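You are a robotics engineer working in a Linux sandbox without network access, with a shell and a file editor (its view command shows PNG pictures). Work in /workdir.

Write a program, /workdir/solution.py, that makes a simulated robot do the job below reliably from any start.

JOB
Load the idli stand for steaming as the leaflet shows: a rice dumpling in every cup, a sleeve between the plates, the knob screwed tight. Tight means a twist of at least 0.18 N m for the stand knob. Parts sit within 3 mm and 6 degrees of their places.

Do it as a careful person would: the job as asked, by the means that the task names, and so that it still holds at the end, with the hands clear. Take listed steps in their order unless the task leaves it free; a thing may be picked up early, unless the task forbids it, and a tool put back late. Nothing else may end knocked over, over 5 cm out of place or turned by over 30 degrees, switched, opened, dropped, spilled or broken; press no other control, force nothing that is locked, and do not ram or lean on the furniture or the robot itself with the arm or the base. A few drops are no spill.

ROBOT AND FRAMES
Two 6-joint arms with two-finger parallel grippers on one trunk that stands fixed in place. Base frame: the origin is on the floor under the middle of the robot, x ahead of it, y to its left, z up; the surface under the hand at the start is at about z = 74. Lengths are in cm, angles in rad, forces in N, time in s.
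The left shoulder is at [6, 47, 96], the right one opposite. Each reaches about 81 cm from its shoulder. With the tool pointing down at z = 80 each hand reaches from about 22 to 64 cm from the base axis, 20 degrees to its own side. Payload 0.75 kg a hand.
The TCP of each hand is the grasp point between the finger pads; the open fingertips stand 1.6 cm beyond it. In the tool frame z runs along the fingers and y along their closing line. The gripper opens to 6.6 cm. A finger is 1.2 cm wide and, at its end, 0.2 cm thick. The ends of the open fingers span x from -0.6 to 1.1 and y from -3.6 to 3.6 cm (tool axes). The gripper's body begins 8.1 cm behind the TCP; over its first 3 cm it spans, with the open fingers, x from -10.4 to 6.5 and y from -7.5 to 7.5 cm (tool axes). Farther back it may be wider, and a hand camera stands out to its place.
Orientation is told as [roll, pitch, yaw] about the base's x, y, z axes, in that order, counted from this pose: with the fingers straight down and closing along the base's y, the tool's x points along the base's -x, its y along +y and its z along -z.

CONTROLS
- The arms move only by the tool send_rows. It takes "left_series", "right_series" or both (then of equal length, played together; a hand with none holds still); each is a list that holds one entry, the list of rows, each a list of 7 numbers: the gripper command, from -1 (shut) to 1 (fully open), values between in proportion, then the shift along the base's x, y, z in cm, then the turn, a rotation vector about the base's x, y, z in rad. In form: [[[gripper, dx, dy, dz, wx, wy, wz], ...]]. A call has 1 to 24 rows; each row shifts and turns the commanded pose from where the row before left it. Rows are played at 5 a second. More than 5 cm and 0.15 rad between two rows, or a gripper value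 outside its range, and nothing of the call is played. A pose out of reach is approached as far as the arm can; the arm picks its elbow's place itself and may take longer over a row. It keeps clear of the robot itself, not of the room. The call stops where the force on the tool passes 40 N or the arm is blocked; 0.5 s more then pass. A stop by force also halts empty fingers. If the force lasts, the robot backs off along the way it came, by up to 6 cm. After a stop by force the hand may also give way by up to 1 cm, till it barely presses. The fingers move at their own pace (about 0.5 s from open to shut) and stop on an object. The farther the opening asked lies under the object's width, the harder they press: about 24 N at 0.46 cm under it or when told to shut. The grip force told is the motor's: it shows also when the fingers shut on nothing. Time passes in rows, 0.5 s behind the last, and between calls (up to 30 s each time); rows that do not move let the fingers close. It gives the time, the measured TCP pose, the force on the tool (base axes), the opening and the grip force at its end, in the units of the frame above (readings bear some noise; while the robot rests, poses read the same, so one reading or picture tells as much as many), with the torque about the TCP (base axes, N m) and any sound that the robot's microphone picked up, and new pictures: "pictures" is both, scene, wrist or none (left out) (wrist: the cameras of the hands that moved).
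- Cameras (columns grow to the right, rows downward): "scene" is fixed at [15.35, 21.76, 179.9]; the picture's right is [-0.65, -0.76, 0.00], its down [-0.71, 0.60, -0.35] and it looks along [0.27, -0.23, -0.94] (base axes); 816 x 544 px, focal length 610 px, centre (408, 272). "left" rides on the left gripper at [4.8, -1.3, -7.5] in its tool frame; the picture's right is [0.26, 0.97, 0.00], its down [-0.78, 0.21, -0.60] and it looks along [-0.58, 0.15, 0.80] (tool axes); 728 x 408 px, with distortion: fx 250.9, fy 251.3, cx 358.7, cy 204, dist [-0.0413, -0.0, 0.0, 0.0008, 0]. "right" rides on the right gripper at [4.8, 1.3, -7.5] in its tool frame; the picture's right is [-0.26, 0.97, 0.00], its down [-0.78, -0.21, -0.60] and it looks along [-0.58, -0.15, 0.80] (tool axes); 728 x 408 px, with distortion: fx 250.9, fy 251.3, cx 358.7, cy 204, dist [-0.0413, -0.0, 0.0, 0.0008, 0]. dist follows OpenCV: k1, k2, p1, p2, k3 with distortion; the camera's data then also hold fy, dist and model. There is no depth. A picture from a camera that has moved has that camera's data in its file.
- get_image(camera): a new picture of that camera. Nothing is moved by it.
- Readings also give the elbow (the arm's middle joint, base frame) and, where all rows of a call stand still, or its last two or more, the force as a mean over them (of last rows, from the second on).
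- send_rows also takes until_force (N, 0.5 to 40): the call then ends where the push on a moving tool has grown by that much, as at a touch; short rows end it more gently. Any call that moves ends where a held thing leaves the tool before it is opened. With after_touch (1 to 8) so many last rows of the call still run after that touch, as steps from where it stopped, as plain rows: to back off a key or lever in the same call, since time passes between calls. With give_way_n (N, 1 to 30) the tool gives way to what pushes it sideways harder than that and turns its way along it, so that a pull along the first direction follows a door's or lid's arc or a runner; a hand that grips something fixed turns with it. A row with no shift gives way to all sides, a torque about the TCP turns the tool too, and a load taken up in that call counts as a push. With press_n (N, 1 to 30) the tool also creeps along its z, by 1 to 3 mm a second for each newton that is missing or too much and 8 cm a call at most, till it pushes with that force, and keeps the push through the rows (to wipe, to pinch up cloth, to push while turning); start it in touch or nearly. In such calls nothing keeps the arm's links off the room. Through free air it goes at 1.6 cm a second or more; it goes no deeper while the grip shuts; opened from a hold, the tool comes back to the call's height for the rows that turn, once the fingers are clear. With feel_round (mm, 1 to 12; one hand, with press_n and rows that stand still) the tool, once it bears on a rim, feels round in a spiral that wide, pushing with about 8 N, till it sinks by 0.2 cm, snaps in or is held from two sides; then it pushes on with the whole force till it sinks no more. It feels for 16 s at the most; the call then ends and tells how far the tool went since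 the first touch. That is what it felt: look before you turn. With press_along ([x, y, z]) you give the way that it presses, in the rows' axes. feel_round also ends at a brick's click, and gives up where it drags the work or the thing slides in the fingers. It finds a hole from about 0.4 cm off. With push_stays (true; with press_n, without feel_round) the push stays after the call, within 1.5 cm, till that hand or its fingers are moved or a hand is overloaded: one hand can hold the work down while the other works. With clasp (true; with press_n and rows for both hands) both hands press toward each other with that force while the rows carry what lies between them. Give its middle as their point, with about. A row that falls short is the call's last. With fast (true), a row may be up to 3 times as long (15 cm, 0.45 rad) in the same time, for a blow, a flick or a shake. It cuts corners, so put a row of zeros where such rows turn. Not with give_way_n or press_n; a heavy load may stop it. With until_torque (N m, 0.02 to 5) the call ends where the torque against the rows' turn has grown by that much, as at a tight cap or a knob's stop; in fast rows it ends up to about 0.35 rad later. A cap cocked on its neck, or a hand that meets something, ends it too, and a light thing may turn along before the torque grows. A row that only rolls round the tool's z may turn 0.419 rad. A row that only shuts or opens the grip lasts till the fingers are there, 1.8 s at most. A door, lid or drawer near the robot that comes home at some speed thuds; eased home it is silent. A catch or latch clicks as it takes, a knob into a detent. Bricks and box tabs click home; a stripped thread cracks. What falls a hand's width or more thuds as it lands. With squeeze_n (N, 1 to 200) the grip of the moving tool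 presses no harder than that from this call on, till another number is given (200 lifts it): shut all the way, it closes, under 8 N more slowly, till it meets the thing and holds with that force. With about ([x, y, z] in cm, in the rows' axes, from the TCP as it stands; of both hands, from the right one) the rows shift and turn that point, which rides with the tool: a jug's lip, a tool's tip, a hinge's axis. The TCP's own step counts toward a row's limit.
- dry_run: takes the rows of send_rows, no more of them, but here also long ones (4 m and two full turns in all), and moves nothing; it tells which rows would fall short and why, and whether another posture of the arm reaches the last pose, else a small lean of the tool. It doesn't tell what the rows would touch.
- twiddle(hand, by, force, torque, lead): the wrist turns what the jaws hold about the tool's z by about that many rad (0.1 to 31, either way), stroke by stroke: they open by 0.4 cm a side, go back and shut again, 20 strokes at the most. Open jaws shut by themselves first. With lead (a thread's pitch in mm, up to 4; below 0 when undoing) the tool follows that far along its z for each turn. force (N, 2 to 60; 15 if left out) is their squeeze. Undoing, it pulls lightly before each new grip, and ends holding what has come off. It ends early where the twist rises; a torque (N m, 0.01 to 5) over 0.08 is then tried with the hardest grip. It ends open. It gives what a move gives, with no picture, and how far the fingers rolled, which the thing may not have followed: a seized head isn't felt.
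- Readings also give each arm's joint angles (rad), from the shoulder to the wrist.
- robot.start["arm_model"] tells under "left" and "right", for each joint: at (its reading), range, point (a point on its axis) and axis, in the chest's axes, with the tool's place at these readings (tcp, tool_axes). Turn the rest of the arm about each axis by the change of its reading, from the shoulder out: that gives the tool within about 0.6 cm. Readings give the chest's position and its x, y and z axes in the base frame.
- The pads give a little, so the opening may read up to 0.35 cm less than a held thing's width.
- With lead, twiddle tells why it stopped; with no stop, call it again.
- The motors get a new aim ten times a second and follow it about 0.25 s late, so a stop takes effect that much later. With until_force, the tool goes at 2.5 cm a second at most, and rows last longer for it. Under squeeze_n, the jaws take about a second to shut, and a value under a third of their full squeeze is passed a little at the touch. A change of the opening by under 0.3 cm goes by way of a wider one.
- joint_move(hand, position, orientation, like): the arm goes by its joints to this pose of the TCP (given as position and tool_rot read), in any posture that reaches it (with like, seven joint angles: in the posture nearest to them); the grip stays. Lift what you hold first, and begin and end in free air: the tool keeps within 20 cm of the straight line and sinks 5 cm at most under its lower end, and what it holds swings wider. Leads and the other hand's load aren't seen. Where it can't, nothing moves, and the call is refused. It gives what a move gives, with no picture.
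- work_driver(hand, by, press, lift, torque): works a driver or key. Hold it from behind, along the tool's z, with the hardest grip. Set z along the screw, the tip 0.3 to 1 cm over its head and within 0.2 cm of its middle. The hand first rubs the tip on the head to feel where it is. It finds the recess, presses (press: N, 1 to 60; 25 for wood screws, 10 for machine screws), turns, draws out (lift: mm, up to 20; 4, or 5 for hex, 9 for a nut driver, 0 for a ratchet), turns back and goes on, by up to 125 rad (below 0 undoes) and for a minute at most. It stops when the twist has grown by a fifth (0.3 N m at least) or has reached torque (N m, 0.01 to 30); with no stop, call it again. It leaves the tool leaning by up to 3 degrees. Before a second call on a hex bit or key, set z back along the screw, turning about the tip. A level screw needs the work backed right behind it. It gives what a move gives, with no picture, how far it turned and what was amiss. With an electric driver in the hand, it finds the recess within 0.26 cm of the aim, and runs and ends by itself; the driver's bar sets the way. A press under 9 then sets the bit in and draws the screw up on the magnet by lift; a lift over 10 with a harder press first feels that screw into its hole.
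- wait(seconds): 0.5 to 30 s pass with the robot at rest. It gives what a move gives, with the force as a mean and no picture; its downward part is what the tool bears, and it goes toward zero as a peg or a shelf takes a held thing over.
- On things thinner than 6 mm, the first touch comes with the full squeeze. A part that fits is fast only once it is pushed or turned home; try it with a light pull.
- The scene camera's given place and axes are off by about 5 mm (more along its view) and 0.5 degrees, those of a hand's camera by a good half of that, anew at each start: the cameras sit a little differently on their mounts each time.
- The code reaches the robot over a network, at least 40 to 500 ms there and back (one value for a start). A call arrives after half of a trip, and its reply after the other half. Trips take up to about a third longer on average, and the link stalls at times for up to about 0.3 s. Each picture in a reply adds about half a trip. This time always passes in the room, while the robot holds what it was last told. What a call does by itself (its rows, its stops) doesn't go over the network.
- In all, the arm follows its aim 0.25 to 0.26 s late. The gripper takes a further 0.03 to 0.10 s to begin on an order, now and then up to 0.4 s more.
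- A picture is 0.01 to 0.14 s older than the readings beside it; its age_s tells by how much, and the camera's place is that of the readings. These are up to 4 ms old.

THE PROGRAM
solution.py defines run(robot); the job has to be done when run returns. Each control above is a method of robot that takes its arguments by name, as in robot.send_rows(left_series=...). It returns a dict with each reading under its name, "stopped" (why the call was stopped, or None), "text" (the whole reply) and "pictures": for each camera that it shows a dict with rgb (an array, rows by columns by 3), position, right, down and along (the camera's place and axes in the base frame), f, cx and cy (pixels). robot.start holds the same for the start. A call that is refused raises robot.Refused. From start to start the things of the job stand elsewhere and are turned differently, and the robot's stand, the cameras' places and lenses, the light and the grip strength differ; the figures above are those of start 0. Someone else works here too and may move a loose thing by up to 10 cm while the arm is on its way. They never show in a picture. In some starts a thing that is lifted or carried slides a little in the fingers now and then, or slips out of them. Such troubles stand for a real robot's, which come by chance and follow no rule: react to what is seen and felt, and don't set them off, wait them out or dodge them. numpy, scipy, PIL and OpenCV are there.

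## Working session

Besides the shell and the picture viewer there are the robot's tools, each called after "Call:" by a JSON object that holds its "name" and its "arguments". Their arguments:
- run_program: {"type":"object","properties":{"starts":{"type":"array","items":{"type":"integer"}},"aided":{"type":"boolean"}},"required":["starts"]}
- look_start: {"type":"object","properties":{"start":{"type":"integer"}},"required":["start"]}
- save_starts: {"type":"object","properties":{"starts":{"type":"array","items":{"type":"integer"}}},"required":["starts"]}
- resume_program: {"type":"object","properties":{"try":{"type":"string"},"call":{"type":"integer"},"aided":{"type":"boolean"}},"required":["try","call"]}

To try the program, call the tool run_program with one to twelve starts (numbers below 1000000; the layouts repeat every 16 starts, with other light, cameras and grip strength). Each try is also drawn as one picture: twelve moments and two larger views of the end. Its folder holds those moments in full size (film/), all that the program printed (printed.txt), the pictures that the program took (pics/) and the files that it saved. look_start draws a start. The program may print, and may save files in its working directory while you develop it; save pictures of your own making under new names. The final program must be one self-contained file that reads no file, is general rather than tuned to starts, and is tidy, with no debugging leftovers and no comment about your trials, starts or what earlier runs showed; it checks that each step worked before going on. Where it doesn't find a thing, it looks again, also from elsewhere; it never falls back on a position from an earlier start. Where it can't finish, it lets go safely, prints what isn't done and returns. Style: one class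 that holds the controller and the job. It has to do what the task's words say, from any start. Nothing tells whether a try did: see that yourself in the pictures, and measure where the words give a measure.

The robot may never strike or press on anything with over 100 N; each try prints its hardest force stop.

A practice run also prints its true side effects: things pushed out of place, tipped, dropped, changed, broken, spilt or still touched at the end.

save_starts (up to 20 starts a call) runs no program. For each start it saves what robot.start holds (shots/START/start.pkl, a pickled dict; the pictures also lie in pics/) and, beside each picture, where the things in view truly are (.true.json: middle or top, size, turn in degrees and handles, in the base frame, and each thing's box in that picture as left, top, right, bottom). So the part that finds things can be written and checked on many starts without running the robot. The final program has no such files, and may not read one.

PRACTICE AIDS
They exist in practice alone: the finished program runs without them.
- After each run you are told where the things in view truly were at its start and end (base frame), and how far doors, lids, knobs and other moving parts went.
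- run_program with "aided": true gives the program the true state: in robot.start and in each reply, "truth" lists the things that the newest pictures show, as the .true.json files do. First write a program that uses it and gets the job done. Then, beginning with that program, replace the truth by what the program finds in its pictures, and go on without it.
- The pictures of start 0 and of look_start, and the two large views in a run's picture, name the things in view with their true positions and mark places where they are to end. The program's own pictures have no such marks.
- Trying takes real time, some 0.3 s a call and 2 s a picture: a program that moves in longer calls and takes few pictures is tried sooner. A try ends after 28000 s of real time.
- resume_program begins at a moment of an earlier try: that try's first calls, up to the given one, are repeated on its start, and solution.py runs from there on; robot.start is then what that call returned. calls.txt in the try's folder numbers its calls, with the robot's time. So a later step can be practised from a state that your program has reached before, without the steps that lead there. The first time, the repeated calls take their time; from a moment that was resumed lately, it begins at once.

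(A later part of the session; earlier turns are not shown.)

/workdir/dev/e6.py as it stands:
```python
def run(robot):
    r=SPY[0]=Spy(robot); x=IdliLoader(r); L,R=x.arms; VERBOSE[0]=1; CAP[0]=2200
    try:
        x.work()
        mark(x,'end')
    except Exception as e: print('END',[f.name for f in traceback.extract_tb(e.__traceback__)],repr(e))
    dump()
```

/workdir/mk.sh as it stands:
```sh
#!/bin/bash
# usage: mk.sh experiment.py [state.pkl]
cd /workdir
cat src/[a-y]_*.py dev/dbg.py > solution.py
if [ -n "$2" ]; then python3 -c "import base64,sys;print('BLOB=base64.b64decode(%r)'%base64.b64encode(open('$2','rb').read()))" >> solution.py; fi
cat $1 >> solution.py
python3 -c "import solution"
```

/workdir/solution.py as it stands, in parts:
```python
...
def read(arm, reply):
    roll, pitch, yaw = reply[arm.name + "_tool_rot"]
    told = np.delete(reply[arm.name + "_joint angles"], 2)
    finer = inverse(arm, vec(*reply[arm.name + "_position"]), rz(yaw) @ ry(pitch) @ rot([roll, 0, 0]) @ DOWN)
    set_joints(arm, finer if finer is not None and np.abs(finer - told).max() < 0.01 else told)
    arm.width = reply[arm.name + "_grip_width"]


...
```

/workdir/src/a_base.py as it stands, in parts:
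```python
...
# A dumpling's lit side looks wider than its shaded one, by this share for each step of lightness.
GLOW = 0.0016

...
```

```bash
cd /workdir; sed -i 's/^GLOW = 0.0016/GLOW = 0.0018/' src/a_base.py; cat src/b_find.py; cat src/z_run.py; python3 dev/lint.py | grep -v "unused local"
```

```text
# ---------------------------------------------------------------- finding the parts

def upright(axes):
    return axes[2, 2] > 0.85


def middle_of(thing):
    """The point of a thing's axis at which it is held."""
    return thing.place + (thing.part.grasp if upright(thing.axes) else thing.part.waist) * thing.axes[:, 2]


def shades(view, thing):
    """A thing's lightness, that of its darker patches, its colourfulness, and the lightness around it."""
    part = thing.part
    radius, middle = part.face[0], thing.place + part.face[1] * UP
    if not upright(thing.axes):
        radius, middle = 0.4, middle_of(thing)
    face, around = (sample(view.lab, project(view, middle + ring(r, 0, 24)[0])[None])[0]
                    for r in (radius, 1.25 * part.radius + 0.3))
    light, a, b = np.median(face, axis=0)
    return Record(light=light, dark=np.percentile(face[:, 0], 25), colour=math.hypot(a, b) / (light + 16),
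                  around=np.median(around[:, 0]))


def looks_white(shade):
    return shade.light > 35 and shade.colour < 0.6 and shade.light > 0.9 * shade.around


def looks_steel(shade):
    return shade.light > 15 and shade.colour < 0.5


def looks_black(shade):
    """Judged by the darker patches, as a glossy face may mirror the light."""
    return shade.dark < 0.66 * shade.around or shade.dark < 27 and shade.colour < 0.32


def rim_balls(radius, z, size):
    return np.c_[ring(radius - size, z, 16)[0], np.full(16, size)]


# face: a ring where its colour is taken; least: the fit's quality that counts; balls and posts: the shape for
# keeping clear; grasp, waist and width: where it is held, upright or fallen, and how wide it is there;
# squeeze and weight in N.
STAND = Record(name="stand", count=1, outline=stand_outline, rough=stand_outline, radius=BASE_RADIUS,
               face=(4.5, 0.4), looks=looks_steel, least=0.5, balls=rim_balls(BASE_RADIUS, 0.5, 0.5),
               posts=[(BASE_RADIUS, 0.6, 0), (ROD_RADIUS, ROD_TOP, 0)],
               grasp=12.5, width=2 * ROD_RADIUS, squeeze=200, weight=4.5)
PLATE = Record(name="plate", count=3, outline=plate_outline, rough=rim_outline, radius=PLATE_RADIUS,
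               face=(7.3, DECK), looks=looks_steel, least=0.45, balls=rim_balls(PLATE_RADIUS, 1.0, 1.0),
               posts=[(PLATE_RADIUS, DECK, 0), (HUB_RADIUS, HUB_TOP, 0)],
               grasp=2.75, width=2 * HUB_RADIUS, squeeze=200, weight=1.0)
DUMPLING = Record(name="dumpling", count=12, outline=dumpling_outline, rough=dumpling_outline,
                  radius=DUMPLING_RADIUS, face=(0.7, 2.2), looks=looks_white, least=0.66,
                  balls=np.array([[0, 0, 1.7, 1.8]]), posts=[(0, DUMPLING_MIDDLE, 1.85)],
                  grasp=1.8, waist=DUMPLING_MIDDLE, width=3.7, squeeze=5, weight=0.25)
SLEEVE = Record(name="sleeve", count=2, outline=sleeve_outline, rough=sleeve_outline, radius=SLEEVE_RADIUS,
                face=(0.85, SLEEVE_TOP), looks=looks_steel, least=0.5, balls=np.array([[0, 0, 1.1, 1.1]]),
                posts=[(SLEEVE_RADIUS, SLEEVE_TOP, 0)], grasp=1.25, waist=0.9, width=2 * SLEEVE_RADIUS,
                squeeze=200, weight=0.3)
KNOB = Record(name="knob", count=1, outline=knob_outline, rough=knob_outline, radius=KNOB_RADIUS,
              face=(1.4, 2.4), looks=looks_black, least=0.62, balls=np.array([[0, 0, 1.5, 1.5]]),
              posts=[(KNOB_RADIUS, KNOB_TOP, 0)], grasp=2.3, waist=1.95, width=2 * KNOB_RADIUS,
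              squeeze=200, weight=0.2)


def resting_poses(part, fallen):
    """A part's axes and the height of its foot for each way it may rest."""
    poses = [(EYE, 0.0)]
    if fallen and part is SLEEVE:
        poses += [(rz(k * TAU / 12) @ ry(deg(90)), 1.05) for k in range(6)]
    if fallen and part is KNOB:
        poses += [(rz(k * TAU / 12) @ ry(deg(83)), 1.3) for k in range(12)] + [(ry(deg(180)), KNOB_TOP)]
    return poses


def make_thing(part, place, axes=EYE, sound=False):
    """A part at a place; one that is about upright is taken to be quite so.
    A dumpling is sound when it is known to stand on its flat foot."""
    return Record(part=part, place=np.array(place, float), sound=sound,
                  axes=rz(bearing(axes[:, 0])) if upright(axes) else axes)


def without(things, others):
    return [t for t in things if all(t is not other for other in others)]


def cups_of(plate):
    return [plate.place + plate.axes @ cup + CUP_FLOOR * UP for cup in cup_places()]


def hulls_of(thing):
    """Convex bodies around a thing, for masking it in pictures."""
    if thing.part is DUMPLING:
        return ball_hulls([np.r_[thing.place + DUMPLING_MIDDLE * thing.axes[:, 2], DUMPLING_RADIUS]])
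    return [thing.place + np.vstack([ring(radius, z, 24)[0] for z in (0, top)]) @ thing.axes.T
            for radius, top, _ in thing.part.posts]


def posts_of(thing):
    """Upright posts (x, y, radius, top, rounding) that hold a thing."""
    if upright(thing.axes):
        x, y, z = thing.place
        return [(x, y, radius, z + top, rounding) for radius, top, rounding in thing.part.posts]
    x, y, z = middle_of(thing)
    return [(x, y, 0, z, 1.25 * thing.part.radius)]


def ball_hulls(balls):
    corners = np.array([c for c in itertools.product((-1, 0, 1), repeat=3) if any(c)], float)
    corners /= np.linalg.norm(corners, axis=1, keepdims=True)
    return [ball[:3] + 1.1 * ball[3] * corners for ball in balls]


def refine(view, part, guess, start, doubt, axes=None, askew=False):
    """Fits a part from a rough start. A plate's turn is searched for unless axes are given."""
    if part is PLATE and axes is None:
        rim = fit(view, rim_outline, guess, EYE, doubt, start=start)
        yaws = np.arange(30) * TAU / 120
        traces = [trace(view, plate_outline, rim.place, rz(yaw)) for yaw in yaws]
        axes = rz(yaws[np.argmax([edge_score(view, t[1][None], t[2], 1.5)[0] for t in traces])])
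        start = rim.place
    slack = 0.04 if askew or part is KNOB else 0.0
    found = fit(view, part.outline, guess, EYE if axes is None else axes, doubt, start=start, slack=slack)
    found.part = part
    found.shown = found.seen > (0.18 if part is PLATE else 0.3)
    found.sure = found.quality > part.least and found.shown and part.looks(shades(view, found))
    return found


def locate(view, part, guess, reach, height=0.15, lean=0.01, axes=None, lenient=False, askew=False):
    """The part nearest in looks to what is expected within reach of the guess, or None.
    lenient lets fainter edges and any colour pass, askew the outline of a dumpling that may lie tilted."""
    places, scores, step = scan(view, part.rough if axes is None else part.outline, guess,
                                EYE if axes is None else axes, reach, height)
    doubt = [reach, reach, height, lean, lean, 0.1 if part is PLATE else lean]
    found = [refine(view, part, guess, start, doubt, axes, askew)
             for start in [guess, *peaks(places, scores, 3 * step, 3)]]
    found = [f for f in found if f.sure or lenient and f.quality > 0.8 * part.least and f.shown]
    return max(found, key=lambda f: f.quality, default=None)


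def has_sleeve(view, place):
    """Whether the bore that ends the stack at a place is seen a sleeve's height farther up."""
    def end(eye):
        return join(ring(SLEEVE_RADIUS - 0.03, 0, 30), ring(0.58, 0, 20, middle=bearing(eye), span=3.4))

    low, high = (fit(view, end, place + z * UP, EYE, [0.08] * 3 + [0] * 3, (2, 2)).quality for z in (0, SLEEVE_TOP))
    return high > low + 0.05


def dumpling_in(view, cup):
    """The dumpling in a cup, or None. Beside steel that mirrors the light it need not look white."""
    found = locate(view, DUMPLING, cup, 0.6, 0.15, lenient=True)
    if found is None or apart(found.place, cup) > 0.9 or abs(found.place[2] - cup[2]) > 0.35:
        return None
    shade = shades(view, found)
    if not (looks_white(shade) or found.quality > 0.64 and shade.light > 55):
        return None
    return max((fit(view, dumpling_outline, cup, EYE, [0.5, 0.5, 0.02, 0, 0, 0], start=start)
                for start in (cup, np.r_[found.place[:2], cup[2]])), key=lambda f: f.quality)


def offset_in_cup(view, cup):
    """How far a dumpling, seen from above, lies from the middle of its cup; None where that does not show."""
    found = dumpling_in(view, cup)
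    if found is None or found.seen <= 0.7:
        return None
    rim = fit(view, lambda eye: ring(CUP_RADIUS, DECK - CUP_FLOOR, 60), cup, EYE, [0.2, 0.2, 0, 0, 0, 0], (2, 2))
    border = ring(DUMPLING_RADIUS - 0.3, DUMPLING_MIDDLE, 40)[0]
    light = sample(view.lab, project(view, found.place + border)[None])[0, :, 0]
    toward_light = GLOW * (light - light.mean()) @ border / len(border)
    return (found.place - toward_light - rim.place) * [1, 1, 0]


def silhouette_misfit(view, middle, tops):
    """For each way that a dumpling's top may point, how badly its silhouette matches a picture."""
    count, radius, eye = 72, 1.83, view.position - middle
    circle, share = ring(1, 0, count)[0], radius / norm(eye)
    frame = rz(bearing(eye)) @ ry(math.acos(eye[2] / norm(eye)))
    normals = (math.sqrt(1 - share ** 2) * circle + share * UP) @ frame.T
    pixels = project(view, middle + radius * normals)
    outward = 100 * (project(view, middle + (radius + 0.01) * normals) - pixels)
    scale = np.linalg.norm(outward, axis=1)
    offset, weight = nearest_edges(view, pixels, outward / scale[:, None], 4)
    cosine = np.clip(tops @ normals.T, -1, 1)
    support = (np.dstack([np.sqrt(1 - cosine ** 2), cosine]) @ DUMPLING_PROFILE.T).max(2)
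    radii = np.min([np.roll(support, k, 1) / math.cos(k * TAU / count) for k in range(-6, 7)], axis=0)
    wrong, size_and_shift, trust = radius + offset / scale - radii, circle + UP, np.tile(weight, (len(tops), 1))
    for width in (0.1, 0.05, 0.02):
        H = np.einsum("nk,ki,kj->nij", trust, size_and_shift, size_and_shift) + 1e-6 * EYE
        rest = wrong - np.linalg.solve(H, ((trust * wrong) @ size_and_shift)[..., None])[..., 0] @ size_and_shift.T
        trust = weight / (1 + (rest / width) ** 2)
    return np.log1p((rest / 0.02) ** 2) @ weight


def dumpling_pose(views, middle):
    """A dumpling as it lies, by where its flat foot blunts its silhouette; None with under three good pictures."""
    fits = [(view, locate(view, DUMPLING, middle - DUMPLING_MIDDLE * UP, 1.2, 0.6, askew=True)) for view in views]
    middles = [(view, f.place + DUMPLING_MIDDLE * UP) for view, f in fits if f and f.seen > 0.75]
    if len(middles) < 3:
        return None
    options = np.array([rz(k * TAU / 36) @ ry(deg(tilt)) for tilt in DUMPLING_TILTS for k in range(36)])
    axes = options[np.argmin(sum(silhouette_misfit(view, at, options[:, :, 2]) for view, at in middles))]
    place = np.mean([at for _, at in middles], axis=0) - DUMPLING_MIDDLE * axes[:, 2]
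    return make_thing(DUMPLING, place, axes, sound=upright(axes))


def knob_height(view, seat):
    """How far the knob on the rod is above its seat, by where its line of sight meets the rod; None if unseen."""
    found = locate(view, KNOB, seat + 0.2 * UP, 0.5, 0.8)
    if found is None or apart(found.place, seat) > 1.0:
        return None
    sight_line = middle_of(found) - view.position
    middle = view.position + sight_line * apart(seat, view.position) / apart(found.place, view.position)
    return middle[2] - KNOB.grasp - seat[2]


def locate_rod(view, foot, low):
    """The top of the stand's rod, by its two flanks above the height low; None if they are unseen."""
    side, step = heading(bearing(foot - view.position) + TAU / 4), 0.025
    depths, across = np.arange(0.2, min(ROD_TOP - low - 0.2, 6), 0.1), np.arange(-80, 81) * step
    pixels = project(view, foot + (ROD_TOP - depths)[:, None, None] * UP + across[:, None] * side)
    pixel = norm(foot + ROD_TOP * UP - view.position) / view.focal[0] / step
    strip = gaussian_filter1d(cv2.blur(sample(view.lab, pixels), (1, 5)), 0.5 * pixel, axis=1, order=1)
    slope, seen = pixel * np.linalg.norm(strip, axis=2), 1.0 * visible(view, pixels)
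    edges = seen * slope / (slope + gaussian_filter1d(slope, 3 * pixel, axis=1) + 0.5)
    offsets, radius = across[28:-28], np.where(depths < THREAD, THREAD_RADIUS, ROD_RADIUS)
    scores = np.ones(len(offsets))
    for flank in (offsets[:, None] - radius, offsets[:, None] + radius):
        at = np.broadcast_arrays(np.arange(len(depths)), (flank - across[0]) / step)
        found, rows = (map_coordinates(image, at, order=1).sum(1) for image in (edges, seen))
        scores *= np.sqrt(found / np.maximum(rows, 15))
    best = int(np.argmax(scores))
    if scores[best] < 0.47:
        return None
    return Record(place=foot + ROD_TOP * UP + offsets[best] * side, quality=scores[best])


def candidates(view, part, level, axes=EYE, farthest=200):
    """Fits of a part with about these axes and its foot at about this level, within the arms' reach."""
    tiles = [vec(x, y, level) for x, y in itertools.product(np.arange(20, 72, 6.0), np.arange(-60, 67, 6.0))]
    tiles = [tile for tile in tiles if (tile - view.position) @ view.axes[2] > 6
             and norm(tile - view.position) < farthest and visible(view, project(view, tile + ring(3, 0, 8)[0])).any()]
    if not tiles:
        return []
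    places, scores, _ = zip(*(scan(view, part.rough, tile, axes, 3.1) for tile in tiles))
    count, lean = (50 if part.radius < 3 else 10, 0.01) if upright(axes) else (10, 0.15)
    doubt = [1, 1, 0.5, lean, lean, 0.1 if part is PLATE else lean]
    starts = peaks(np.vstack(places), np.concatenate(scores), 0.7 * part.radius, count)
    if part is DUMPLING:  # its shadow draws the scan aside
        starts += [start + 0.8 * heading(k * TAU / 5) for start in starts for k in range(5)]
    fits = [refine(view, part, start, start, doubt, None if upright(axes) else axes) for start in starts]
    return [f for f in fits if f.sure and f.seen > 0.6]


def distinct(fits):
    """The best of each cluster of fits, the best first."""
    found = []
    for f in sorted(fits, key=lambda f: -f.quality):
        if all(apart(middle_of(f), middle_of(g)) > 0.85 * (f.part.radius + g.part.radius) for g in found):
            found.append(f)
    return found


def survey(view, part, level):
    """All upright parts of one kind that a picture shows."""
    return distinct(candidates(view, part, level))


def survey_views(views, part, levels, fallen):
    """The parts of one kind on which several pictures agree, resting on one of some levels close together."""
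    found = []
    for view, (axes, height) in itertools.product(views, resting_poses(part, fallen)):
        doubt = [0.2] * 3 + [0.01 if upright(axes) else 0.06] * 3
        for f, level in itertools.product(candidates(view, part, np.mean(levels) + height, axes, 32), levels):
            sight_line = f.place - view.position
            place = view.position + sight_line * (level + height - view.position[2]) / sight_line[2]
            fits = [g for g in (refine(each, part, place, place, doubt, f.axes) for each in views) if g.seen > 0.6]
            if len(fits) > 1:
                quality = np.mean([g.quality * (1 if g.sure else 0.7) for g in fits]) + 0.03 * upright(axes)
                place = np.mean([g.place for g in fits], axis=0)
                found.append(Record(part=part, place=place, axes=f.axes, quality=quality))
    return distinct([f for f in found if f.quality > 0.66])


def run(robot):
    IdliLoader(robot).work()
unused globals {'run'}
unused methods {'__init__', 'work'} unknown attrs set()
long lines 0 lines 1904
```

```bash
cd /workdir; cp -r src src_v11; ./mk.sh dev/e6.py; python3 -c "import ast;ast.parse(open('solution.py').read())"; wc -l solution.py
```

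```text
2024 solution.py
```

Call:
{"name": "run_program", "arguments": {"starts": [94,95,96,97,98,99,100,101,102,103,104,105], "aided": true}}

```text
start 94: the program ran to its end; ended at 1213 s after 736 calls; force stops 0; side effects: none; picture: runs/038_start94/film.png
truly, at the start (base frame, cm): idli stand middle [54.0, 12.0, 82.2], turned 19.0 degrees; idli plate middle [48.5, 52.5, 76.5], turned 90.0 degrees; rice dumpling middle [44.0, -3.7, 76.6], turned 90.0 degrees; rice dumpling middle [44.3, -10.1, 76.6], turned 140.0 degrees; rice dumpling middle [44.0, -16.5, 76.6], turned -170.0 degrees; rice dumpling middle [44.4, -22.9, 76.6], turned -120.0 degrees; spacer sleeve middle [65.1, -5.0, 75.8], turned 90.0 degrees; idli plate middle [48.5, 35.5, 76.5], turned 107.0 degrees; rice dumpling middle [50.5, -4.0, 76.6], turned 110.0 degrees; rice dumpling middle [50.8, -10.4, 76.6], turned 160.0 degrees; rice dumpling middle [50.5, -16.8, 76.6], turned -150.0 degrees; rice dumpling middle [50.9, -23.2, 76.6], turned -100.0 degrees; spacer sleeve middle [65.1, -12.0, 75.8], turned 90.0 degrees; idli plate middle [62.7, 44.0, 76.5], turned 124.0 degrees; rice dumpling middle [57.0, -4.2, 76.6], turned 130.0 degrees; rice dumpling middle [57.3, -10.6, 76.6], turned -180.0 degrees
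truly, at the end (base frame, cm): idli stand middle [30.7, -2.6, 82.2], turned 3.0 degrees; idli plate middle [30.7, -2.6, 77.4], turned 61.0 degrees; rice dumpling middle [29.6, 1.8, 87.7], turned 44.0 degrees; rice dumpling middle [28.6, -6.5, 82.7], turned 156.0 degrees; rice dumpling middle [31.9, -6.9, 87.7], turned -143.0 degrees; rice dumpling middle [35.1, -1.3, 87.7], turned -166.0 degrees; idli plate middle [30.6, -2.5, 82.4], turned 106.0 degrees; rice dumpling middle [34.7, -4.8, 82.7], turned -179.0 degrees; rice dumpling middle [26.4, -3.9, 77.7], turned 94.0 degrees; idli plate middle [30.7, -2.6, 87.4], turned 61.0 degrees; rice dumpling middle [26.3, -3.8, 87.7], turned -157.0 degrees; rice dumpling middle [32.0, -6.9, 77.7], turned -104.0 degrees; stand knob middle [30.7, -2.6, 90.6], turned -82.0 degrees; dumpling board middle [54.6, -13.5, 74.4], turned -90.0 degrees
#150 Trouble: the right arm was stopped.
#736 Done: the stand is loaded and its knob is tight.

start 95: the program ran to its end; ended at 1470 s after 799 calls; force stops 0; side effects: none; picture: runs/038_start95/film.png
truly, at the start (base frame, cm): idli stand middle [55.5, 6.8, 82.2], turned -84.0 degrees; idli plate middle [48.5, 42.5, 76.5], turned 90.0 degrees; rice dumpling middle [43.8, -11.6, 76.6], turned 93.0 degrees; rice dumpling middle [44.5, -18.0, 76.6], turned 143.0 degrees; rice dumpling middle [44.6, -24.4, 76.6], turned -167.0 degrees; rice dumpling middle [45.3, -30.8, 76.6], turned -117.0 degrees; spacer sleeve middle [65.0, -11.8, 75.8], turned 93.0 degrees; idli plate middle [48.5, 25.5, 76.5], turned 107.0 degrees; rice dumpling middle [50.3, -11.6, 76.6], turned 113.0 degrees; rice dumpling middle [51.0, -17.9, 76.6], turned 163.0 degrees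; rice dumpling middle [51.1, -24.3, 76.6], turned -147.0 degrees; rice dumpling middle [51.8, -30.7, 76.6], turned -97.0 degrees; spacer sleeve middle [65.4, -18.8, 75.8], turned 93.0 degrees; idli plate middle [62.7, 34.0, 76.5], turned 124.0 degrees; rice dumpling middle [57.7, -9.8, 76.6], turned -36.0 degrees; rice dumpling middle [57.5, -17.8, 76.6], turned -177.0 degrees
truly, at the end (base frame, cm): idli stand middle [30.8, -2.4, 82.2], turned -99.0 degrees; idli plate middle [30.8, -2.4, 77.4], turned 57.0 degrees; rice dumpling middle [31.5, -6.8, 87.7], turned 75.0 degrees; rice dumpling middle [26.4, -3.1, 87.7], turned 159.0 degrees; rice dumpling middle [35.3, -1.5, 87.6], turned 139.0 degrees; rice dumpling middle [30.1, 2.2, 87.7], turned -124.0 degrees; idli plate middle [30.8, -2.4, 82.4], turned 102.0 degrees; rice dumpling middle [28.4, -6.2, 82.7], turned 137.0 degrees; rice dumpling middle [34.6, -4.7, 82.7], turned -122.0 degrees; idli plate middle [30.8, -2.3, 87.4], turned 55.0 degrees; rice dumpling middle [31.9, -6.8, 77.7], turned 40.0 degrees; rice dumpling middle [26.4, -3.5, 77.7], turned 126.0 degrees; stand knob middle [30.8, -2.4, 90.6], turned 93.0 degrees; dumpling board middle [55.0, -20.9, 74.4], turned -87.0 degrees; plate board middle [55.5, 34.0, 74.4], turned -90.0 degrees
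#420 Trouble: the right arm was stopped.
#799 Done: the stand is loaded and its knob is tight.

start 96: the program ran to its end; ended at 1111 s after 678 calls; force stops 0; side effects: none; picture: runs/038_start96/film.png
truly, at the start (base frame, cm): idli stand middle [52.9, 3.6, 82.2], turned 20.0 degrees; idli plate middle [48.5, 42.5, 76.5], turned 90.0 degrees; rice dumpling middle [42.7, -15.4, 76.6], turned 96.0 degrees; rice dumpling middle [43.6, -21.7, 76.6], turned 146.0 degrees; rice dumpling middle [44.0, -28.1, 76.6], turned -164.0 degrees; rice dumpling middle [44.9, -34.5, 76.6], turned -114.0 degrees; spacer sleeve middle [63.8, -14.6, 75.8], turned 96.0 degrees; idli plate middle [48.5, 25.5, 76.5], turned 107.0 degrees; rice dumpling middle [49.1, -15.0, 76.6], turned 116.0 degrees; rice dumpling middle [50.1, -21.4, 76.6], turned 166.0 degrees; rice dumpling middle [50.5, -27.8, 76.6], turned -144.0 degrees; rice dumpling middle [51.4, -34.1, 76.6], turned -94.0 degrees; spacer sleeve middle [64.0, -20.4, 75.8], turned 64.0 degrees; idli plate middle [62.7, 34.0, 76.5], turned 124.0 degrees; rice dumpling middle [55.6, -14.7, 76.6], turned 136.0 degrees; rice dumpling middle [56.6, -21.0, 76.6], turned -174.0 degrees
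truly, at the end (base frame, cm): idli stand middle [31.6, -0.5, 82.2], turned 13.0 degrees; idli plate middle [31.7, -0.6, 77.4], turned 61.0 degrees; rice dumpling middle [27.3, -1.7, 87.7], turned 109.0 degrees; rice dumpling middle [32.7, -4.9, 87.7], turned 113.0 degrees; rice dumpling middle [30.5, 3.8, 87.7], turned 167.0 degrees; rice dumpling middle [36.0, 0.7, 87.7], turned -159.0 degrees; idli plate middle [31.6, -0.5, 82.4], turned 106.0 degrees; rice dumpling middle [29.4, -4.4, 82.7], turned 139.0 degrees; rice dumpling middle [27.7, 1.6, 82.7], turned 151.0 degrees; rice dumpling middle [35.5, -2.7, 82.7], turned -61.0 degrees; idli plate middle [31.6, -0.5, 87.4], turned 60.0 degrees; rice dumpling middle [27.4, -1.9, 77.7], turned 168.0 degrees; rice dumpling middle [32.9, -4.9, 77.7], turned -144.0 degrees; stand knob middle [31.6, -0.5, 90.6], turned 129.0 degrees; dumpling board middle [54.2, -24.2, 74.4], turned -84.0 degrees; plate board middle [55.5, 34.0, 74.4], turned -90.0 degrees
#42 Trouble: the stand slipped out of the fingers.
#678 Done: the stand is loaded and its knob is tight.

start 97: the program ran to its end; ended at 1542 s after 865 calls; force stops 0; side effects: none; picture: runs/038_start97/film.png
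truly, at the start (base frame, cm): idli stand middle [54.2, 16.5, 82.2], turned -86.0 degrees; idli plate middle [48.5, 52.5, 76.5], turned 90.0 degrees; rice dumpling middle [44.0, -0.5, 76.6], turned 88.0 degrees; rice dumpling middle [44.0, -6.9, 76.6], turned 138.0 degrees; rice dumpling middle [43.4, -13.2, 76.6], turned -172.0 degrees; rice dumpling middle [43.4, -19.6, 76.6], turned -122.0 degrees; spacer sleeve middle [63.1, -3.9, 75.8], turned -91.0 degrees; idli plate middle [48.5, 35.5, 76.5], turned 107.0 degrees; rice dumpling middle [50.4, -1.0, 76.6], turned 108.0 degrees; rice dumpling middle [50.5, -7.4, 76.6], turned 158.0 degrees; rice dumpling middle [49.9, -13.8, 76.6], turned -152.0 degrees; rice dumpling middle [51.3, -21.8, 76.6], turned 31.0 degrees; spacer sleeve middle [64.7, -9.7, 75.8], turned 88.0 degrees; idli plate middle [62.7, 44.0, 76.5], turned 124.0 degrees; rice dumpling middle [56.9, -1.6, 76.6], turned 128.0 degrees; rice dumpling middle [57.0, -8.0, 76.6], turned 178.0 degrees
truly, at the end (base frame, cm): idli stand middle [31.0, -2.3, 82.2], turned -110.0 degrees; idli plate middle [31.0, -2.4, 77.4], turned 58.0 degrees; rice dumpling middle [35.5, -1.5, 87.7], turned -24.0 degrees; rice dumpling middle [30.0, 1.8, 87.7], turned 102.0 degrees; rice dumpling middle [26.6, -3.4, 87.7], turned -176.0 degrees; rice dumpling middle [32.0, -6.7, 87.7], turned -9.0 degrees; idli plate middle [31.1, -2.3, 82.4], turned 103.0 degrees; rice dumpling middle [34.9, -4.7, 82.7], turned 165.0 degrees; rice dumpling middle [28.6, -6.1, 82.7], turned -135.0 degrees; idli plate middle [31.0, -2.4, 87.4], turned 58.0 degrees; rice dumpling middle [31.9, -6.8, 77.7], turned -104.0 degrees; rice dumpling middle [26.7, -3.3, 77.7], turned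 166.0 degrees; stand knob middle [31.0, -2.3, 90.6], turned -93.0 degrees; dumpling board middle [54.1, -10.8, 74.4], turned -92.0 degrees
#337 Trouble: the right arm was stopped.
#501 Trouble: the right arm was stopped.
#865 Done: the stand is loaded and its knob is tight.

start 98: the program ran to its end; ended at 1181 s after 718 calls; force stops 0; side effects: none; picture: runs/038_start98/film.png
truly, at the start (base frame, cm): idli stand middle [54.6, 6.6, 82.2], turned -108.0 degrees; idli plate middle [48.5, 42.5, 76.5], turned 90.0 degrees; rice dumpling middle [43.4, -9.5, 76.6], turned 86.0 degrees; rice dumpling middle [43.3, -15.9, 76.6], turned 136.0 degrees; rice dumpling middle [42.7, -22.3, 76.6], turned -174.0 degrees; rice dumpling middle [42.6, -28.7, 76.6], turned -124.0 degrees; spacer sleeve middle [64.4, -12.2, 75.8], turned 86.0 degrees; idli plate middle [48.5, 25.5, 76.5], turned 107.0 degrees; rice dumpling middle [49.9, -10.2, 76.6], turned 106.0 degrees; rice dumpling middle [49.8, -16.6, 76.6], turned 156.0 degrees; rice dumpling middle [49.1, -23.0, 76.6], turned -154.0 degrees; rice dumpling middle [49.0, -29.4, 76.6], turned -104.0 degrees; spacer sleeve middle [63.9, -17.8, 75.8], turned 12.0 degrees; idli plate middle [62.7, 34.0, 76.5], turned 124.0 degrees; rice dumpling middle [56.4, -10.9, 76.6], turned 126.0 degrees; rice dumpling middle [56.3, -17.3, 76.6], turned 176.0 degrees
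truly, at the end (base frame, cm): idli stand middle [30.8, -2.3, 82.2], turned -121.0 degrees; idli plate middle [30.7, -2.4, 77.4], turned 61.0 degrees; rice dumpling middle [28.5, -6.4, 82.7], turned 103.0 degrees; rice dumpling middle [29.6, 1.9, 87.7], turned 170.0 degrees; rice dumpling middle [35.1, -1.2, 87.7], turned -100.0 degrees; rice dumpling middle [26.4, -3.6, 87.7], turned -21.0 degrees; idli plate middle [30.7, -2.3, 82.4], turned 106.0 degrees; rice dumpling middle [32.1, -6.7, 77.7], turned 124.0 degrees; rice dumpling middle [34.6, -4.6, 82.7], turned -20.0 degrees; idli plate middle [30.7, -2.4, 87.4], turned 60.0 degrees; rice dumpling middle [31.9, -6.8, 87.7], turned -137.0 degrees; rice dumpling middle [26.3, -3.5, 77.7], turned -128.0 degrees; stand knob middle [30.8, -2.3, 90.6], turned 91.0 degrees; dumpling board middle [53.4, -20.1, 74.4], turned -94.0 degrees; plate board middle [55.5, 34.0, 74.4], turned -90.0 degrees
#115 Trouble: the dumpling is not where it was.
#718 Done: the stand is loaded and its knob is tight.

start 99: the program ran to its end; ended at 1120 s after 635 calls; force stops 0; side effects: none; picture: runs/038_start99/film.png
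truly, at the start (base frame, cm): idli stand middle [54.5, 15.3, 82.2], turned -64.0 degrees; idli plate middle [48.5, 52.5, 76.5], turned 90.0 degrees; rice dumpling middle [44.5, -3.4, 76.6], turned 91.0 degrees; rice dumpling middle [44.9, -9.8, 76.6], turned 141.0 degrees; rice dumpling middle [44.7, -16.2, 76.6], turned -169.0 degrees; rice dumpling middle [45.1, -22.6, 76.6], turned -119.0 degrees; spacer sleeve middle [65.6, -4.4, 75.8], turned 91.0 degrees; idli plate middle [48.5, 35.5, 76.5], turned 107.0 degrees; rice dumpling middle [51.0, -3.5, 76.6], turned 111.0 degrees; rice dumpling middle [51.4, -9.9, 76.6], turned 161.0 degrees; rice dumpling middle [51.2, -16.3, 76.6], turned -149.0 degrees; rice dumpling middle [51.6, -22.7, 76.6], turned -99.0 degrees; spacer sleeve middle [65.7, -11.4, 75.8], turned 91.0 degrees; idli plate middle [62.7, 44.0, 76.5], turned 124.0 degrees; rice dumpling middle [57.5, -3.7, 76.6], turned 131.0 degrees; rice dumpling middle [57.9, -10.1, 76.6], turned -179.0 degrees
truly, at the end (base frame, cm): idli stand middle [30.5, -2.3, 82.2], turned -80.0 degrees; idli plate middle [30.5, -2.3, 77.4], turned 62.0 degrees; rice dumpling middle [26.2, -3.7, 87.7], turned 18.0 degrees; rice dumpling middle [29.2, 2.0, 87.7], turned 142.0 degrees; rice dumpling middle [31.9, -6.6, 87.7], turned -139.0 degrees; rice dumpling middle [34.8, -0.9, 87.7], turned -102.0 degrees; idli plate middle [30.4, -2.3, 82.4], turned 107.0 degrees; rice dumpling middle [28.3, -6.2, 82.7], turned 130.0 degrees; rice dumpling middle [26.5, -0.2, 82.7], turned 138.0 degrees; rice dumpling middle [34.3, -4.4, 82.7], turned -76.0 degrees; idli plate middle [30.5, -2.3, 87.4], turned 62.0 degrees; rice dumpling middle [26.2, -3.6, 77.7], turned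 -169.0 degrees; rice dumpling middle [31.8, -6.7, 77.7], turned -103.0 degrees; stand knob middle [30.5, -2.3, 90.6], turned -10.0 degrees; dumpling board middle [55.2, -13.1, 74.4], turned -89.0 degrees
#635 Done: the stand is loaded and its knob is tight.

start 100: the program ran to its end; ended at 1131 s after 723 calls; force stops 0; side effects: none; picture: runs/038_start100/film.png
truly, at the start (base frame, cm): idli stand middle [53.1, 6.3, 82.2], turned -90.0 degrees; idli plate middle [48.5, 42.5, 76.5], turned 90.0 degrees; rice dumpling middle [43.5, -9.5, 76.6], turned 91.0 degrees; rice dumpling middle [43.9, -15.9, 76.6], turned 141.0 degrees; rice dumpling middle [43.7, -22.3, 76.6], turned -169.0 degrees; rice dumpling middle [44.2, -28.7, 76.6], turned -119.0 degrees; spacer sleeve middle [63.9, -8.7, 75.8], turned 133.0 degrees; idli plate middle [48.5, 25.5, 76.5], turned 107.0 degrees; rice dumpling middle [50.0, -9.7, 76.6], turned 111.0 degrees; rice dumpling middle [50.4, -16.1, 76.6], turned 161.0 degrees; rice dumpling middle [50.2, -22.5, 76.6], turned -149.0 degrees; rice dumpling middle [50.7, -28.9, 76.6], turned -99.0 degrees; spacer sleeve middle [64.8, -17.6, 75.8], turned 91.0 degrees; idli plate middle [62.7, 34.0, 76.5], turned 124.0 degrees; rice dumpling middle [56.5, -9.9, 76.6], turned 131.0 degrees; rice dumpling middle [56.9, -16.3, 76.6], turned -179.0 degrees
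truly, at the end (base frame, cm): idli stand middle [30.6, -1.8, 82.2], turned -101.0 degrees; idli plate middle [30.6, -1.9, 77.4], turned 64.0 degrees; rice dumpling middle [26.3, -3.4, 87.7], turned 58.0 degrees; rice dumpling middle [29.1, 2.5, 87.7], turned 179.0 degrees; rice dumpling middle [32.1, -6.1, 87.7], turned -132.0 degrees; rice dumpling middle [34.9, -0.3, 87.7], turned -34.0 degrees; idli plate middle [30.6, -1.8, 82.4], turned 109.0 degrees; rice dumpling middle [28.8, -5.9, 82.7], turned 134.0 degrees; rice dumpling middle [34.8, -3.9, 82.7], turned -125.0 degrees; idli plate middle [30.6, -1.9, 87.4], turned 64.0 degrees; rice dumpling middle [26.5, -3.4, 77.7], turned 72.0 degrees; rice dumpling middle [32.2, -6.0, 77.7], turned -95.0 degrees; stand knob middle [30.6, -1.8, 90.6], turned 127.0 degrees; dumpling board middle [54.3, -19.2, 74.4], turned -89.0 degrees; plate board middle [55.5, 34.0, 74.4], turned -90.0 degrees
#341 Trouble: the sleeve slipped out of the fingers.
#723 Done: the stand is loaded and its knob is tight.

start 101: the program ran to its end; ended at 1419 s after 867 calls; force stops 0; side effects: none; picture: runs/038_start101/film.png
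truly, at the start (base frame, cm): idli stand middle [55.1, 14.2, 82.2], turned -66.0 degrees; idli plate middle [48.5, 52.5, 76.5], turned 90.0 degrees; rice dumpling middle [43.3, -1.4, 76.6], turned 89.0 degrees; rice dumpling middle [43.5, -7.8, 76.6], turned 139.0 degrees; rice dumpling middle [43.1, -14.2, 76.6], turned -171.0 degrees; rice dumpling middle [43.2, -20.6, 76.6], turned -121.0 degrees; spacer sleeve middle [64.3, -3.2, 75.8], turned 89.0 degrees; idli plate middle [48.5, 35.5, 76.5], turned 107.0 degrees; rice dumpling middle [49.8, -1.8, 76.6], turned 109.0 degrees; rice dumpling middle [50.0, -8.2, 76.6], turned 159.0 degrees; rice dumpling middle [49.6, -14.6, 76.6], turned -151.0 degrees; rice dumpling middle [49.7, -21.0, 76.6], turned -101.0 degrees; spacer sleeve middle [64.2, -10.2, 75.8], turned 89.0 degrees; idli plate middle [62.7, 44.0, 76.5], turned 124.0 degrees; rice dumpling middle [56.3, -2.3, 76.6], turned 129.0 degrees; rice dumpling middle [56.5, -8.7, 76.6], turned 179.0 degrees
truly, at the end (base frame, cm): idli stand middle [30.6, -2.8, 82.2], turned -81.0 degrees; idli plate middle [30.6, -2.8, 77.4], turned 62.0 degrees; rice dumpling middle [29.3, 1.5, 87.7], turned 76.0 degrees; rice dumpling middle [34.8, -1.6, 87.7], turned 80.0 degrees; rice dumpling middle [26.3, -4.1, 87.7], turned -160.0 degrees; rice dumpling middle [31.9, -7.1, 87.6], turned -92.0 degrees; idli plate middle [30.6, -2.8, 82.4], turned 107.0 degrees; rice dumpling middle [34.7, -5.0, 82.7], turned 180.0 degrees; rice dumpling middle [28.6, -6.8, 82.7], turned -128.0 degrees; idli plate middle [30.6, -2.8, 87.4], turned 62.0 degrees; rice dumpling middle [26.3, -4.1, 77.7], turned 156.0 degrees; rice dumpling middle [31.8, -7.0, 77.7], turned -137.0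 degrees; stand knob middle [30.6, -2.8, 90.6], turned 173.0 degrees; dumpling board middle [53.7, -11.5, 74.4], turned -91.0 degrees
#95 Trouble: the dumpling is not where it was.
#867 Done: the stand is loaded and its knob is tight.

start 102: the program ran to its end; ended at 1192 s after 685 calls; force stops 0; side effects: none; picture: runs/038_start102/film.png
truly, at the start (base frame, cm): idli stand middle [52.5, 11.4, 82.2], turned -85.0 degrees; idli plate middle [48.5, 47.5, 76.5], turned 90.0 degrees; rice dumpling middle [42.7, -4.7, 76.6], turned -173.0 degrees; rice dumpling middle [44.0, -11.1, 76.6], turned 139.0 degrees; rice dumpling middle [43.5, -17.5, 76.6], turned -171.0 degrees; rice dumpling middle [43.7, -23.9, 76.6], turned -121.0 degrees; spacer sleeve middle [64.9, -6.5, 75.8], turned 89.0 degrees; idli plate middle [48.5, 30.5, 76.5], turned 107.0 degrees; rice dumpling middle [50.3, -5.2, 76.6], turned 109.0 degrees; rice dumpling middle [50.5, -11.6, 76.6], turned 159.0 degrees; rice dumpling middle [50.0, -18.0, 76.6], turned -151.0 degrees; rice dumpling middle [50.2, -24.4, 76.6], turned -101.0 degrees; spacer sleeve middle [64.7, -13.5, 75.8], turned 89.0 degrees; idli plate middle [62.7, 39.0, 76.5], turned 124.0 degrees; rice dumpling middle [56.8, -5.6, 76.6], turned 129.0 degrees; rice dumpling middle [57.0, -12.0, 76.6], turned 179.0 degrees
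truly, at the end (base frame, cm): idli stand middle [30.5, -2.8, 82.2], turned -103.0 degrees; idli plate middle [30.5, -2.8, 77.4], turned 62.0 degrees; rice dumpling middle [26.3, -4.1, 87.6], turned 118.0 degrees; rice dumpling middle [34.8, -1.5, 87.7], turned 114.0 degrees; rice dumpling middle [31.9, -7.1, 87.7], turned -142.0 degrees; rice dumpling middle [29.2, 1.5, 87.7], turned -68.0 degrees; idli plate middle [30.6, -2.7, 82.4], turned 107.0 degrees; rice dumpling middle [28.4, -6.8, 82.7], turned -123.0 degrees; idli plate middle [30.6, -2.8, 87.4], turned 63.0 degrees; rice dumpling middle [31.8, -7.1, 77.7], turned -103.0 degrees; rice dumpling middle [26.3, -4.1, 77.7], turned -129.0 degrees; stand knob middle [30.5, -2.8, 90.6], turned -148.0 degrees; dumpling board middle [54.2, -14.8, 74.4], turned -91.0 degrees
#324 Trouble: the right arm was stopped.
#685 Done: the stand is loaded and its knob is tight.

start 103: the program ran to its end; ended at 1322 s after 824 calls; force stops 0; side effects: none; picture: runs/038_start103/film.png
truly, at the start (base frame, cm): idli stand middle [60.0, 5.9, 82.2], turned -106.0 degrees; idli plate middle [48.5, 42.5, 76.5], turned 90.0 degrees; rice dumpling middle [43.5, -10.3, 76.6], turned 94.0 degrees; rice dumpling middle [44.2, -16.7, 76.6], turned 144.0 degrees; rice dumpling middle [44.3, -23.1, 76.6], turned -166.0 degrees; rice dumpling middle [45.1, -29.4, 76.6], turned -116.0 degrees; spacer sleeve middle [64.6, -10.3, 75.8], turned 94.0 degrees; idli plate middle [48.5, 25.5, 76.5], turned 107.0 degrees; rice dumpling middle [50.0, -10.2, 76.6], turned 114.0 degrees; rice dumpling middle [50.7, -16.5, 76.6], turned 164.0 degrees; rice dumpling middle [50.9, -22.9, 76.6], turned -146.0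 degrees; rice dumpling middle [51.6, -29.3, 76.6], turned -96.0 degrees; spacer sleeve middle [63.4, -17.7, 75.8], turned -82.0 degrees; idli plate middle [62.7, 34.0, 76.5], turned 124.0 degrees; rice dumpling middle [56.5, -10.0, 76.6], turned 134.0 degrees; rice dumpling middle [57.2, -16.4, 76.6], turned -176.0 degrees
truly, at the end (base frame, cm): idli stand middle [30.9, -2.4, 82.2], turned -132.0 degrees; idli plate middle [30.9, -2.4, 77.4], turned 65.0 degrees; rice dumpling middle [26.6, -3.9, 87.7], turned 67.0 degrees; rice dumpling middle [32.3, -6.5, 87.7], turned 170.0 degrees; rice dumpling middle [29.3, 1.8, 87.7], turned -54.0 degrees; rice dumpling middle [35.1, -0.8, 87.7], turned -9.0 degrees; idli plate middle [30.8, -2.4, 82.4], turned 110.0 degrees; rice dumpling middle [28.9, -6.4, 82.7], turned 134.0 degrees; rice dumpling middle [35.0, -4.4, 82.7], turned -59.0 degrees; idli plate middle [30.8, -2.4, 87.4], turned 65.0 degrees; rice dumpling middle [32.5, -6.5, 77.7], turned 163.0 degrees; rice dumpling middle [26.8, -3.9, 77.7], turned 129.0 degrees; stand knob middle [30.9, -2.4, 90.6], turned 101.0 degrees; dumpling board middle [54.7, -19.5, 74.4], turned -86.0 degrees; plate board middle [55.5, 34.0, 74.4], turned -90.0 degrees
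#61 Trouble: the stand is not where it was.
#479 Trouble: the right arm was stopped.
#824 Done: the stand is loaded and its knob is tight.

start 104: the program ran to its end; ended at 1482 s after 903 calls; force stops 0; side effects: none; picture: runs/038_start104/film.png
truly, at the start (base frame, cm): idli stand middle [55.6, 3.1, 82.2], turned -103.0 degrees; idli plate middle [48.5, 42.5, 76.5], turned 90.0 degrees; rice dumpling middle [43.9, -12.7, 76.6], turned 86.0 degrees; rice dumpling middle [43.8, -19.1, 76.6], turned 136.0 degrees; rice dumpling middle [43.0, -25.4, 76.6], turned -174.0 degrees; rice dumpling middle [41.8, -31.4, 76.6], turned 30.0 degrees; spacer sleeve middle [64.9, -15.6, 75.8], turned 86.0 degrees; idli plate middle [48.5, 25.5, 76.5], turned 107.0 degrees; rice dumpling middle [50.4, -13.4, 76.6], turned 106.0 degrees; rice dumpling middle [50.2, -19.9, 76.6], turned 156.0 degrees; rice dumpling middle [49.5, -26.2, 76.6], turned -154.0 degrees; rice dumpling middle [49.3, -32.6, 76.6], turned -104.0 degrees; spacer sleeve middle [64.4, -22.6, 75.8], turned 86.0 degrees; idli plate middle [62.7, 34.0, 76.5], turned 124.0 degrees; rice dumpling middle [56.9, -14.2, 76.6], turned 126.0 degrees; rice dumpling middle [56.7, -20.6, 76.6], turned 176.0 degrees
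truly, at the end (base frame, cm): idli stand middle [31.3, -3.1, 82.2], turned -118.0 degrees; idli plate middle [31.3, -3.1, 77.4], turned 53.0 degrees; rice dumpling middle [30.5, 1.3, 87.7], turned 96.0 degrees; rice dumpling middle [35.8, -2.4, 87.7], turned 140.0 degrees; rice dumpling middle [26.9, -3.7, 87.6], turned 144.0 degrees; rice dumpling middle [31.9, -7.7, 87.7], turned 141.0 degrees; idli plate middle [31.3, -3.0, 82.4], turned 100.0 degrees; rice dumpling middle [34.9, -5.6, 82.7], turned -77.0 degrees; rice dumpling middle [28.6, -6.8, 82.7], turned -70.0 degrees; idli plate middle [31.3, -3.1, 87.4], turned 53.0 degrees; rice dumpling middle [26.9, -3.5, 77.7], turned 160.0 degrees; rice dumpling middle [31.8, -7.5, 77.7], turned -51.0 degrees; stand knob middle [31.3, -3.1, 90.6], turned 89.0 degrees; dumpling board middle [53.8, -23.3, 74.4], turned -94.0 degrees; plate board middle [55.5, 34.0, 74.4], turned -90.0 degrees
#273 Trouble: the left arm was stopped.
#903 Done: the stand is loaded and its knob is tight.

start 105: the program ran to its end; ended at 1308 s after 803 calls; force stops 0; side effects: none; picture: runs/038_start105/film.png
truly, at the start (base frame, cm): idli stand middle [53.2, 7.1, 82.2], turned -76.0 degrees; idli plate middle [48.5, 42.5, 76.5], turned 90.0 degrees; rice dumpling middle [44.2, -9.1, 76.6], turned 88.0 degrees; rice dumpling middle [44.2, -15.5, 76.6], turned 138.0 degrees; rice dumpling middle [43.7, -21.9, 76.6], turned -172.0 degrees; rice dumpling middle [43.7, -28.3, 76.6], turned -122.0 degrees; spacer sleeve middle [65.2, -11.4, 75.8], turned 88.0 degrees; idli plate middle [48.5, 25.5, 76.5], turned 107.0 degrees; rice dumpling middle [50.7, -9.7, 76.6], turned 108.0 degrees; rice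 dumpling middle [50.7, -16.1, 76.6], turned 158.0 degrees; rice dumpling middle [50.2, -22.5, 76.6], turned -152.0 degrees; rice dumpling middle [50.2, -28.9, 76.6], turned -102.0 degrees; spacer sleeve middle [64.9, -18.4, 75.8], turned 88.0 degrees; idli plate middle [62.7, 34.0, 76.5], turned 124.0 degrees; rice dumpling middle [57.2, -10.2, 76.6], turned 128.0 degrees; rice dumpling middle [57.2, -16.6, 76.6], turned 178.0 degrees
truly, at the end (base frame, cm): idli stand middle [30.8, -2.3, 82.2], turned -70.0 degrees; idli plate middle [30.7, -2.3, 77.4], turned 58.0 degrees; rice dumpling middle [29.7, 2.3, 87.7], turned 68.0 degrees; rice dumpling middle [35.1, -1.0, 87.7], turned 145.0 degrees; rice dumpling middle [26.4, -3.3, 87.7], turned 147.0 degrees; rice dumpling middle [31.7, -6.7, 87.7], turned -159.0 degrees; idli plate middle [30.7, -2.2, 82.4], turned 104.0 degrees; rice dumpling middle [34.6, -4.4, 82.7], turned -77.0 degrees; rice dumpling middle [28.4, -6.0, 82.7], turned -65.0 degrees; idli plate middle [30.7, -2.2, 87.4], turned 59.0 degrees; rice dumpling middle [31.8, -6.5, 77.7], turned -103.0 degrees; rice dumpling middle [26.3, -3.3, 77.7], turned -126.0 degrees; stand knob middle [30.8, -2.3, 90.6], turned -86.0 degrees; dumpling board middle [54.4, -19.4, 74.4], turned -92.0 degrees; plate board middle [55.5, 34.0, 74.4], turned -90.0 degrees
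#41 Trouble: the stand slipped out of the fingers.
#153 Trouble: the dumpling is not where it was.
#803 Done: the stand is loaded and its knob is tight.
```

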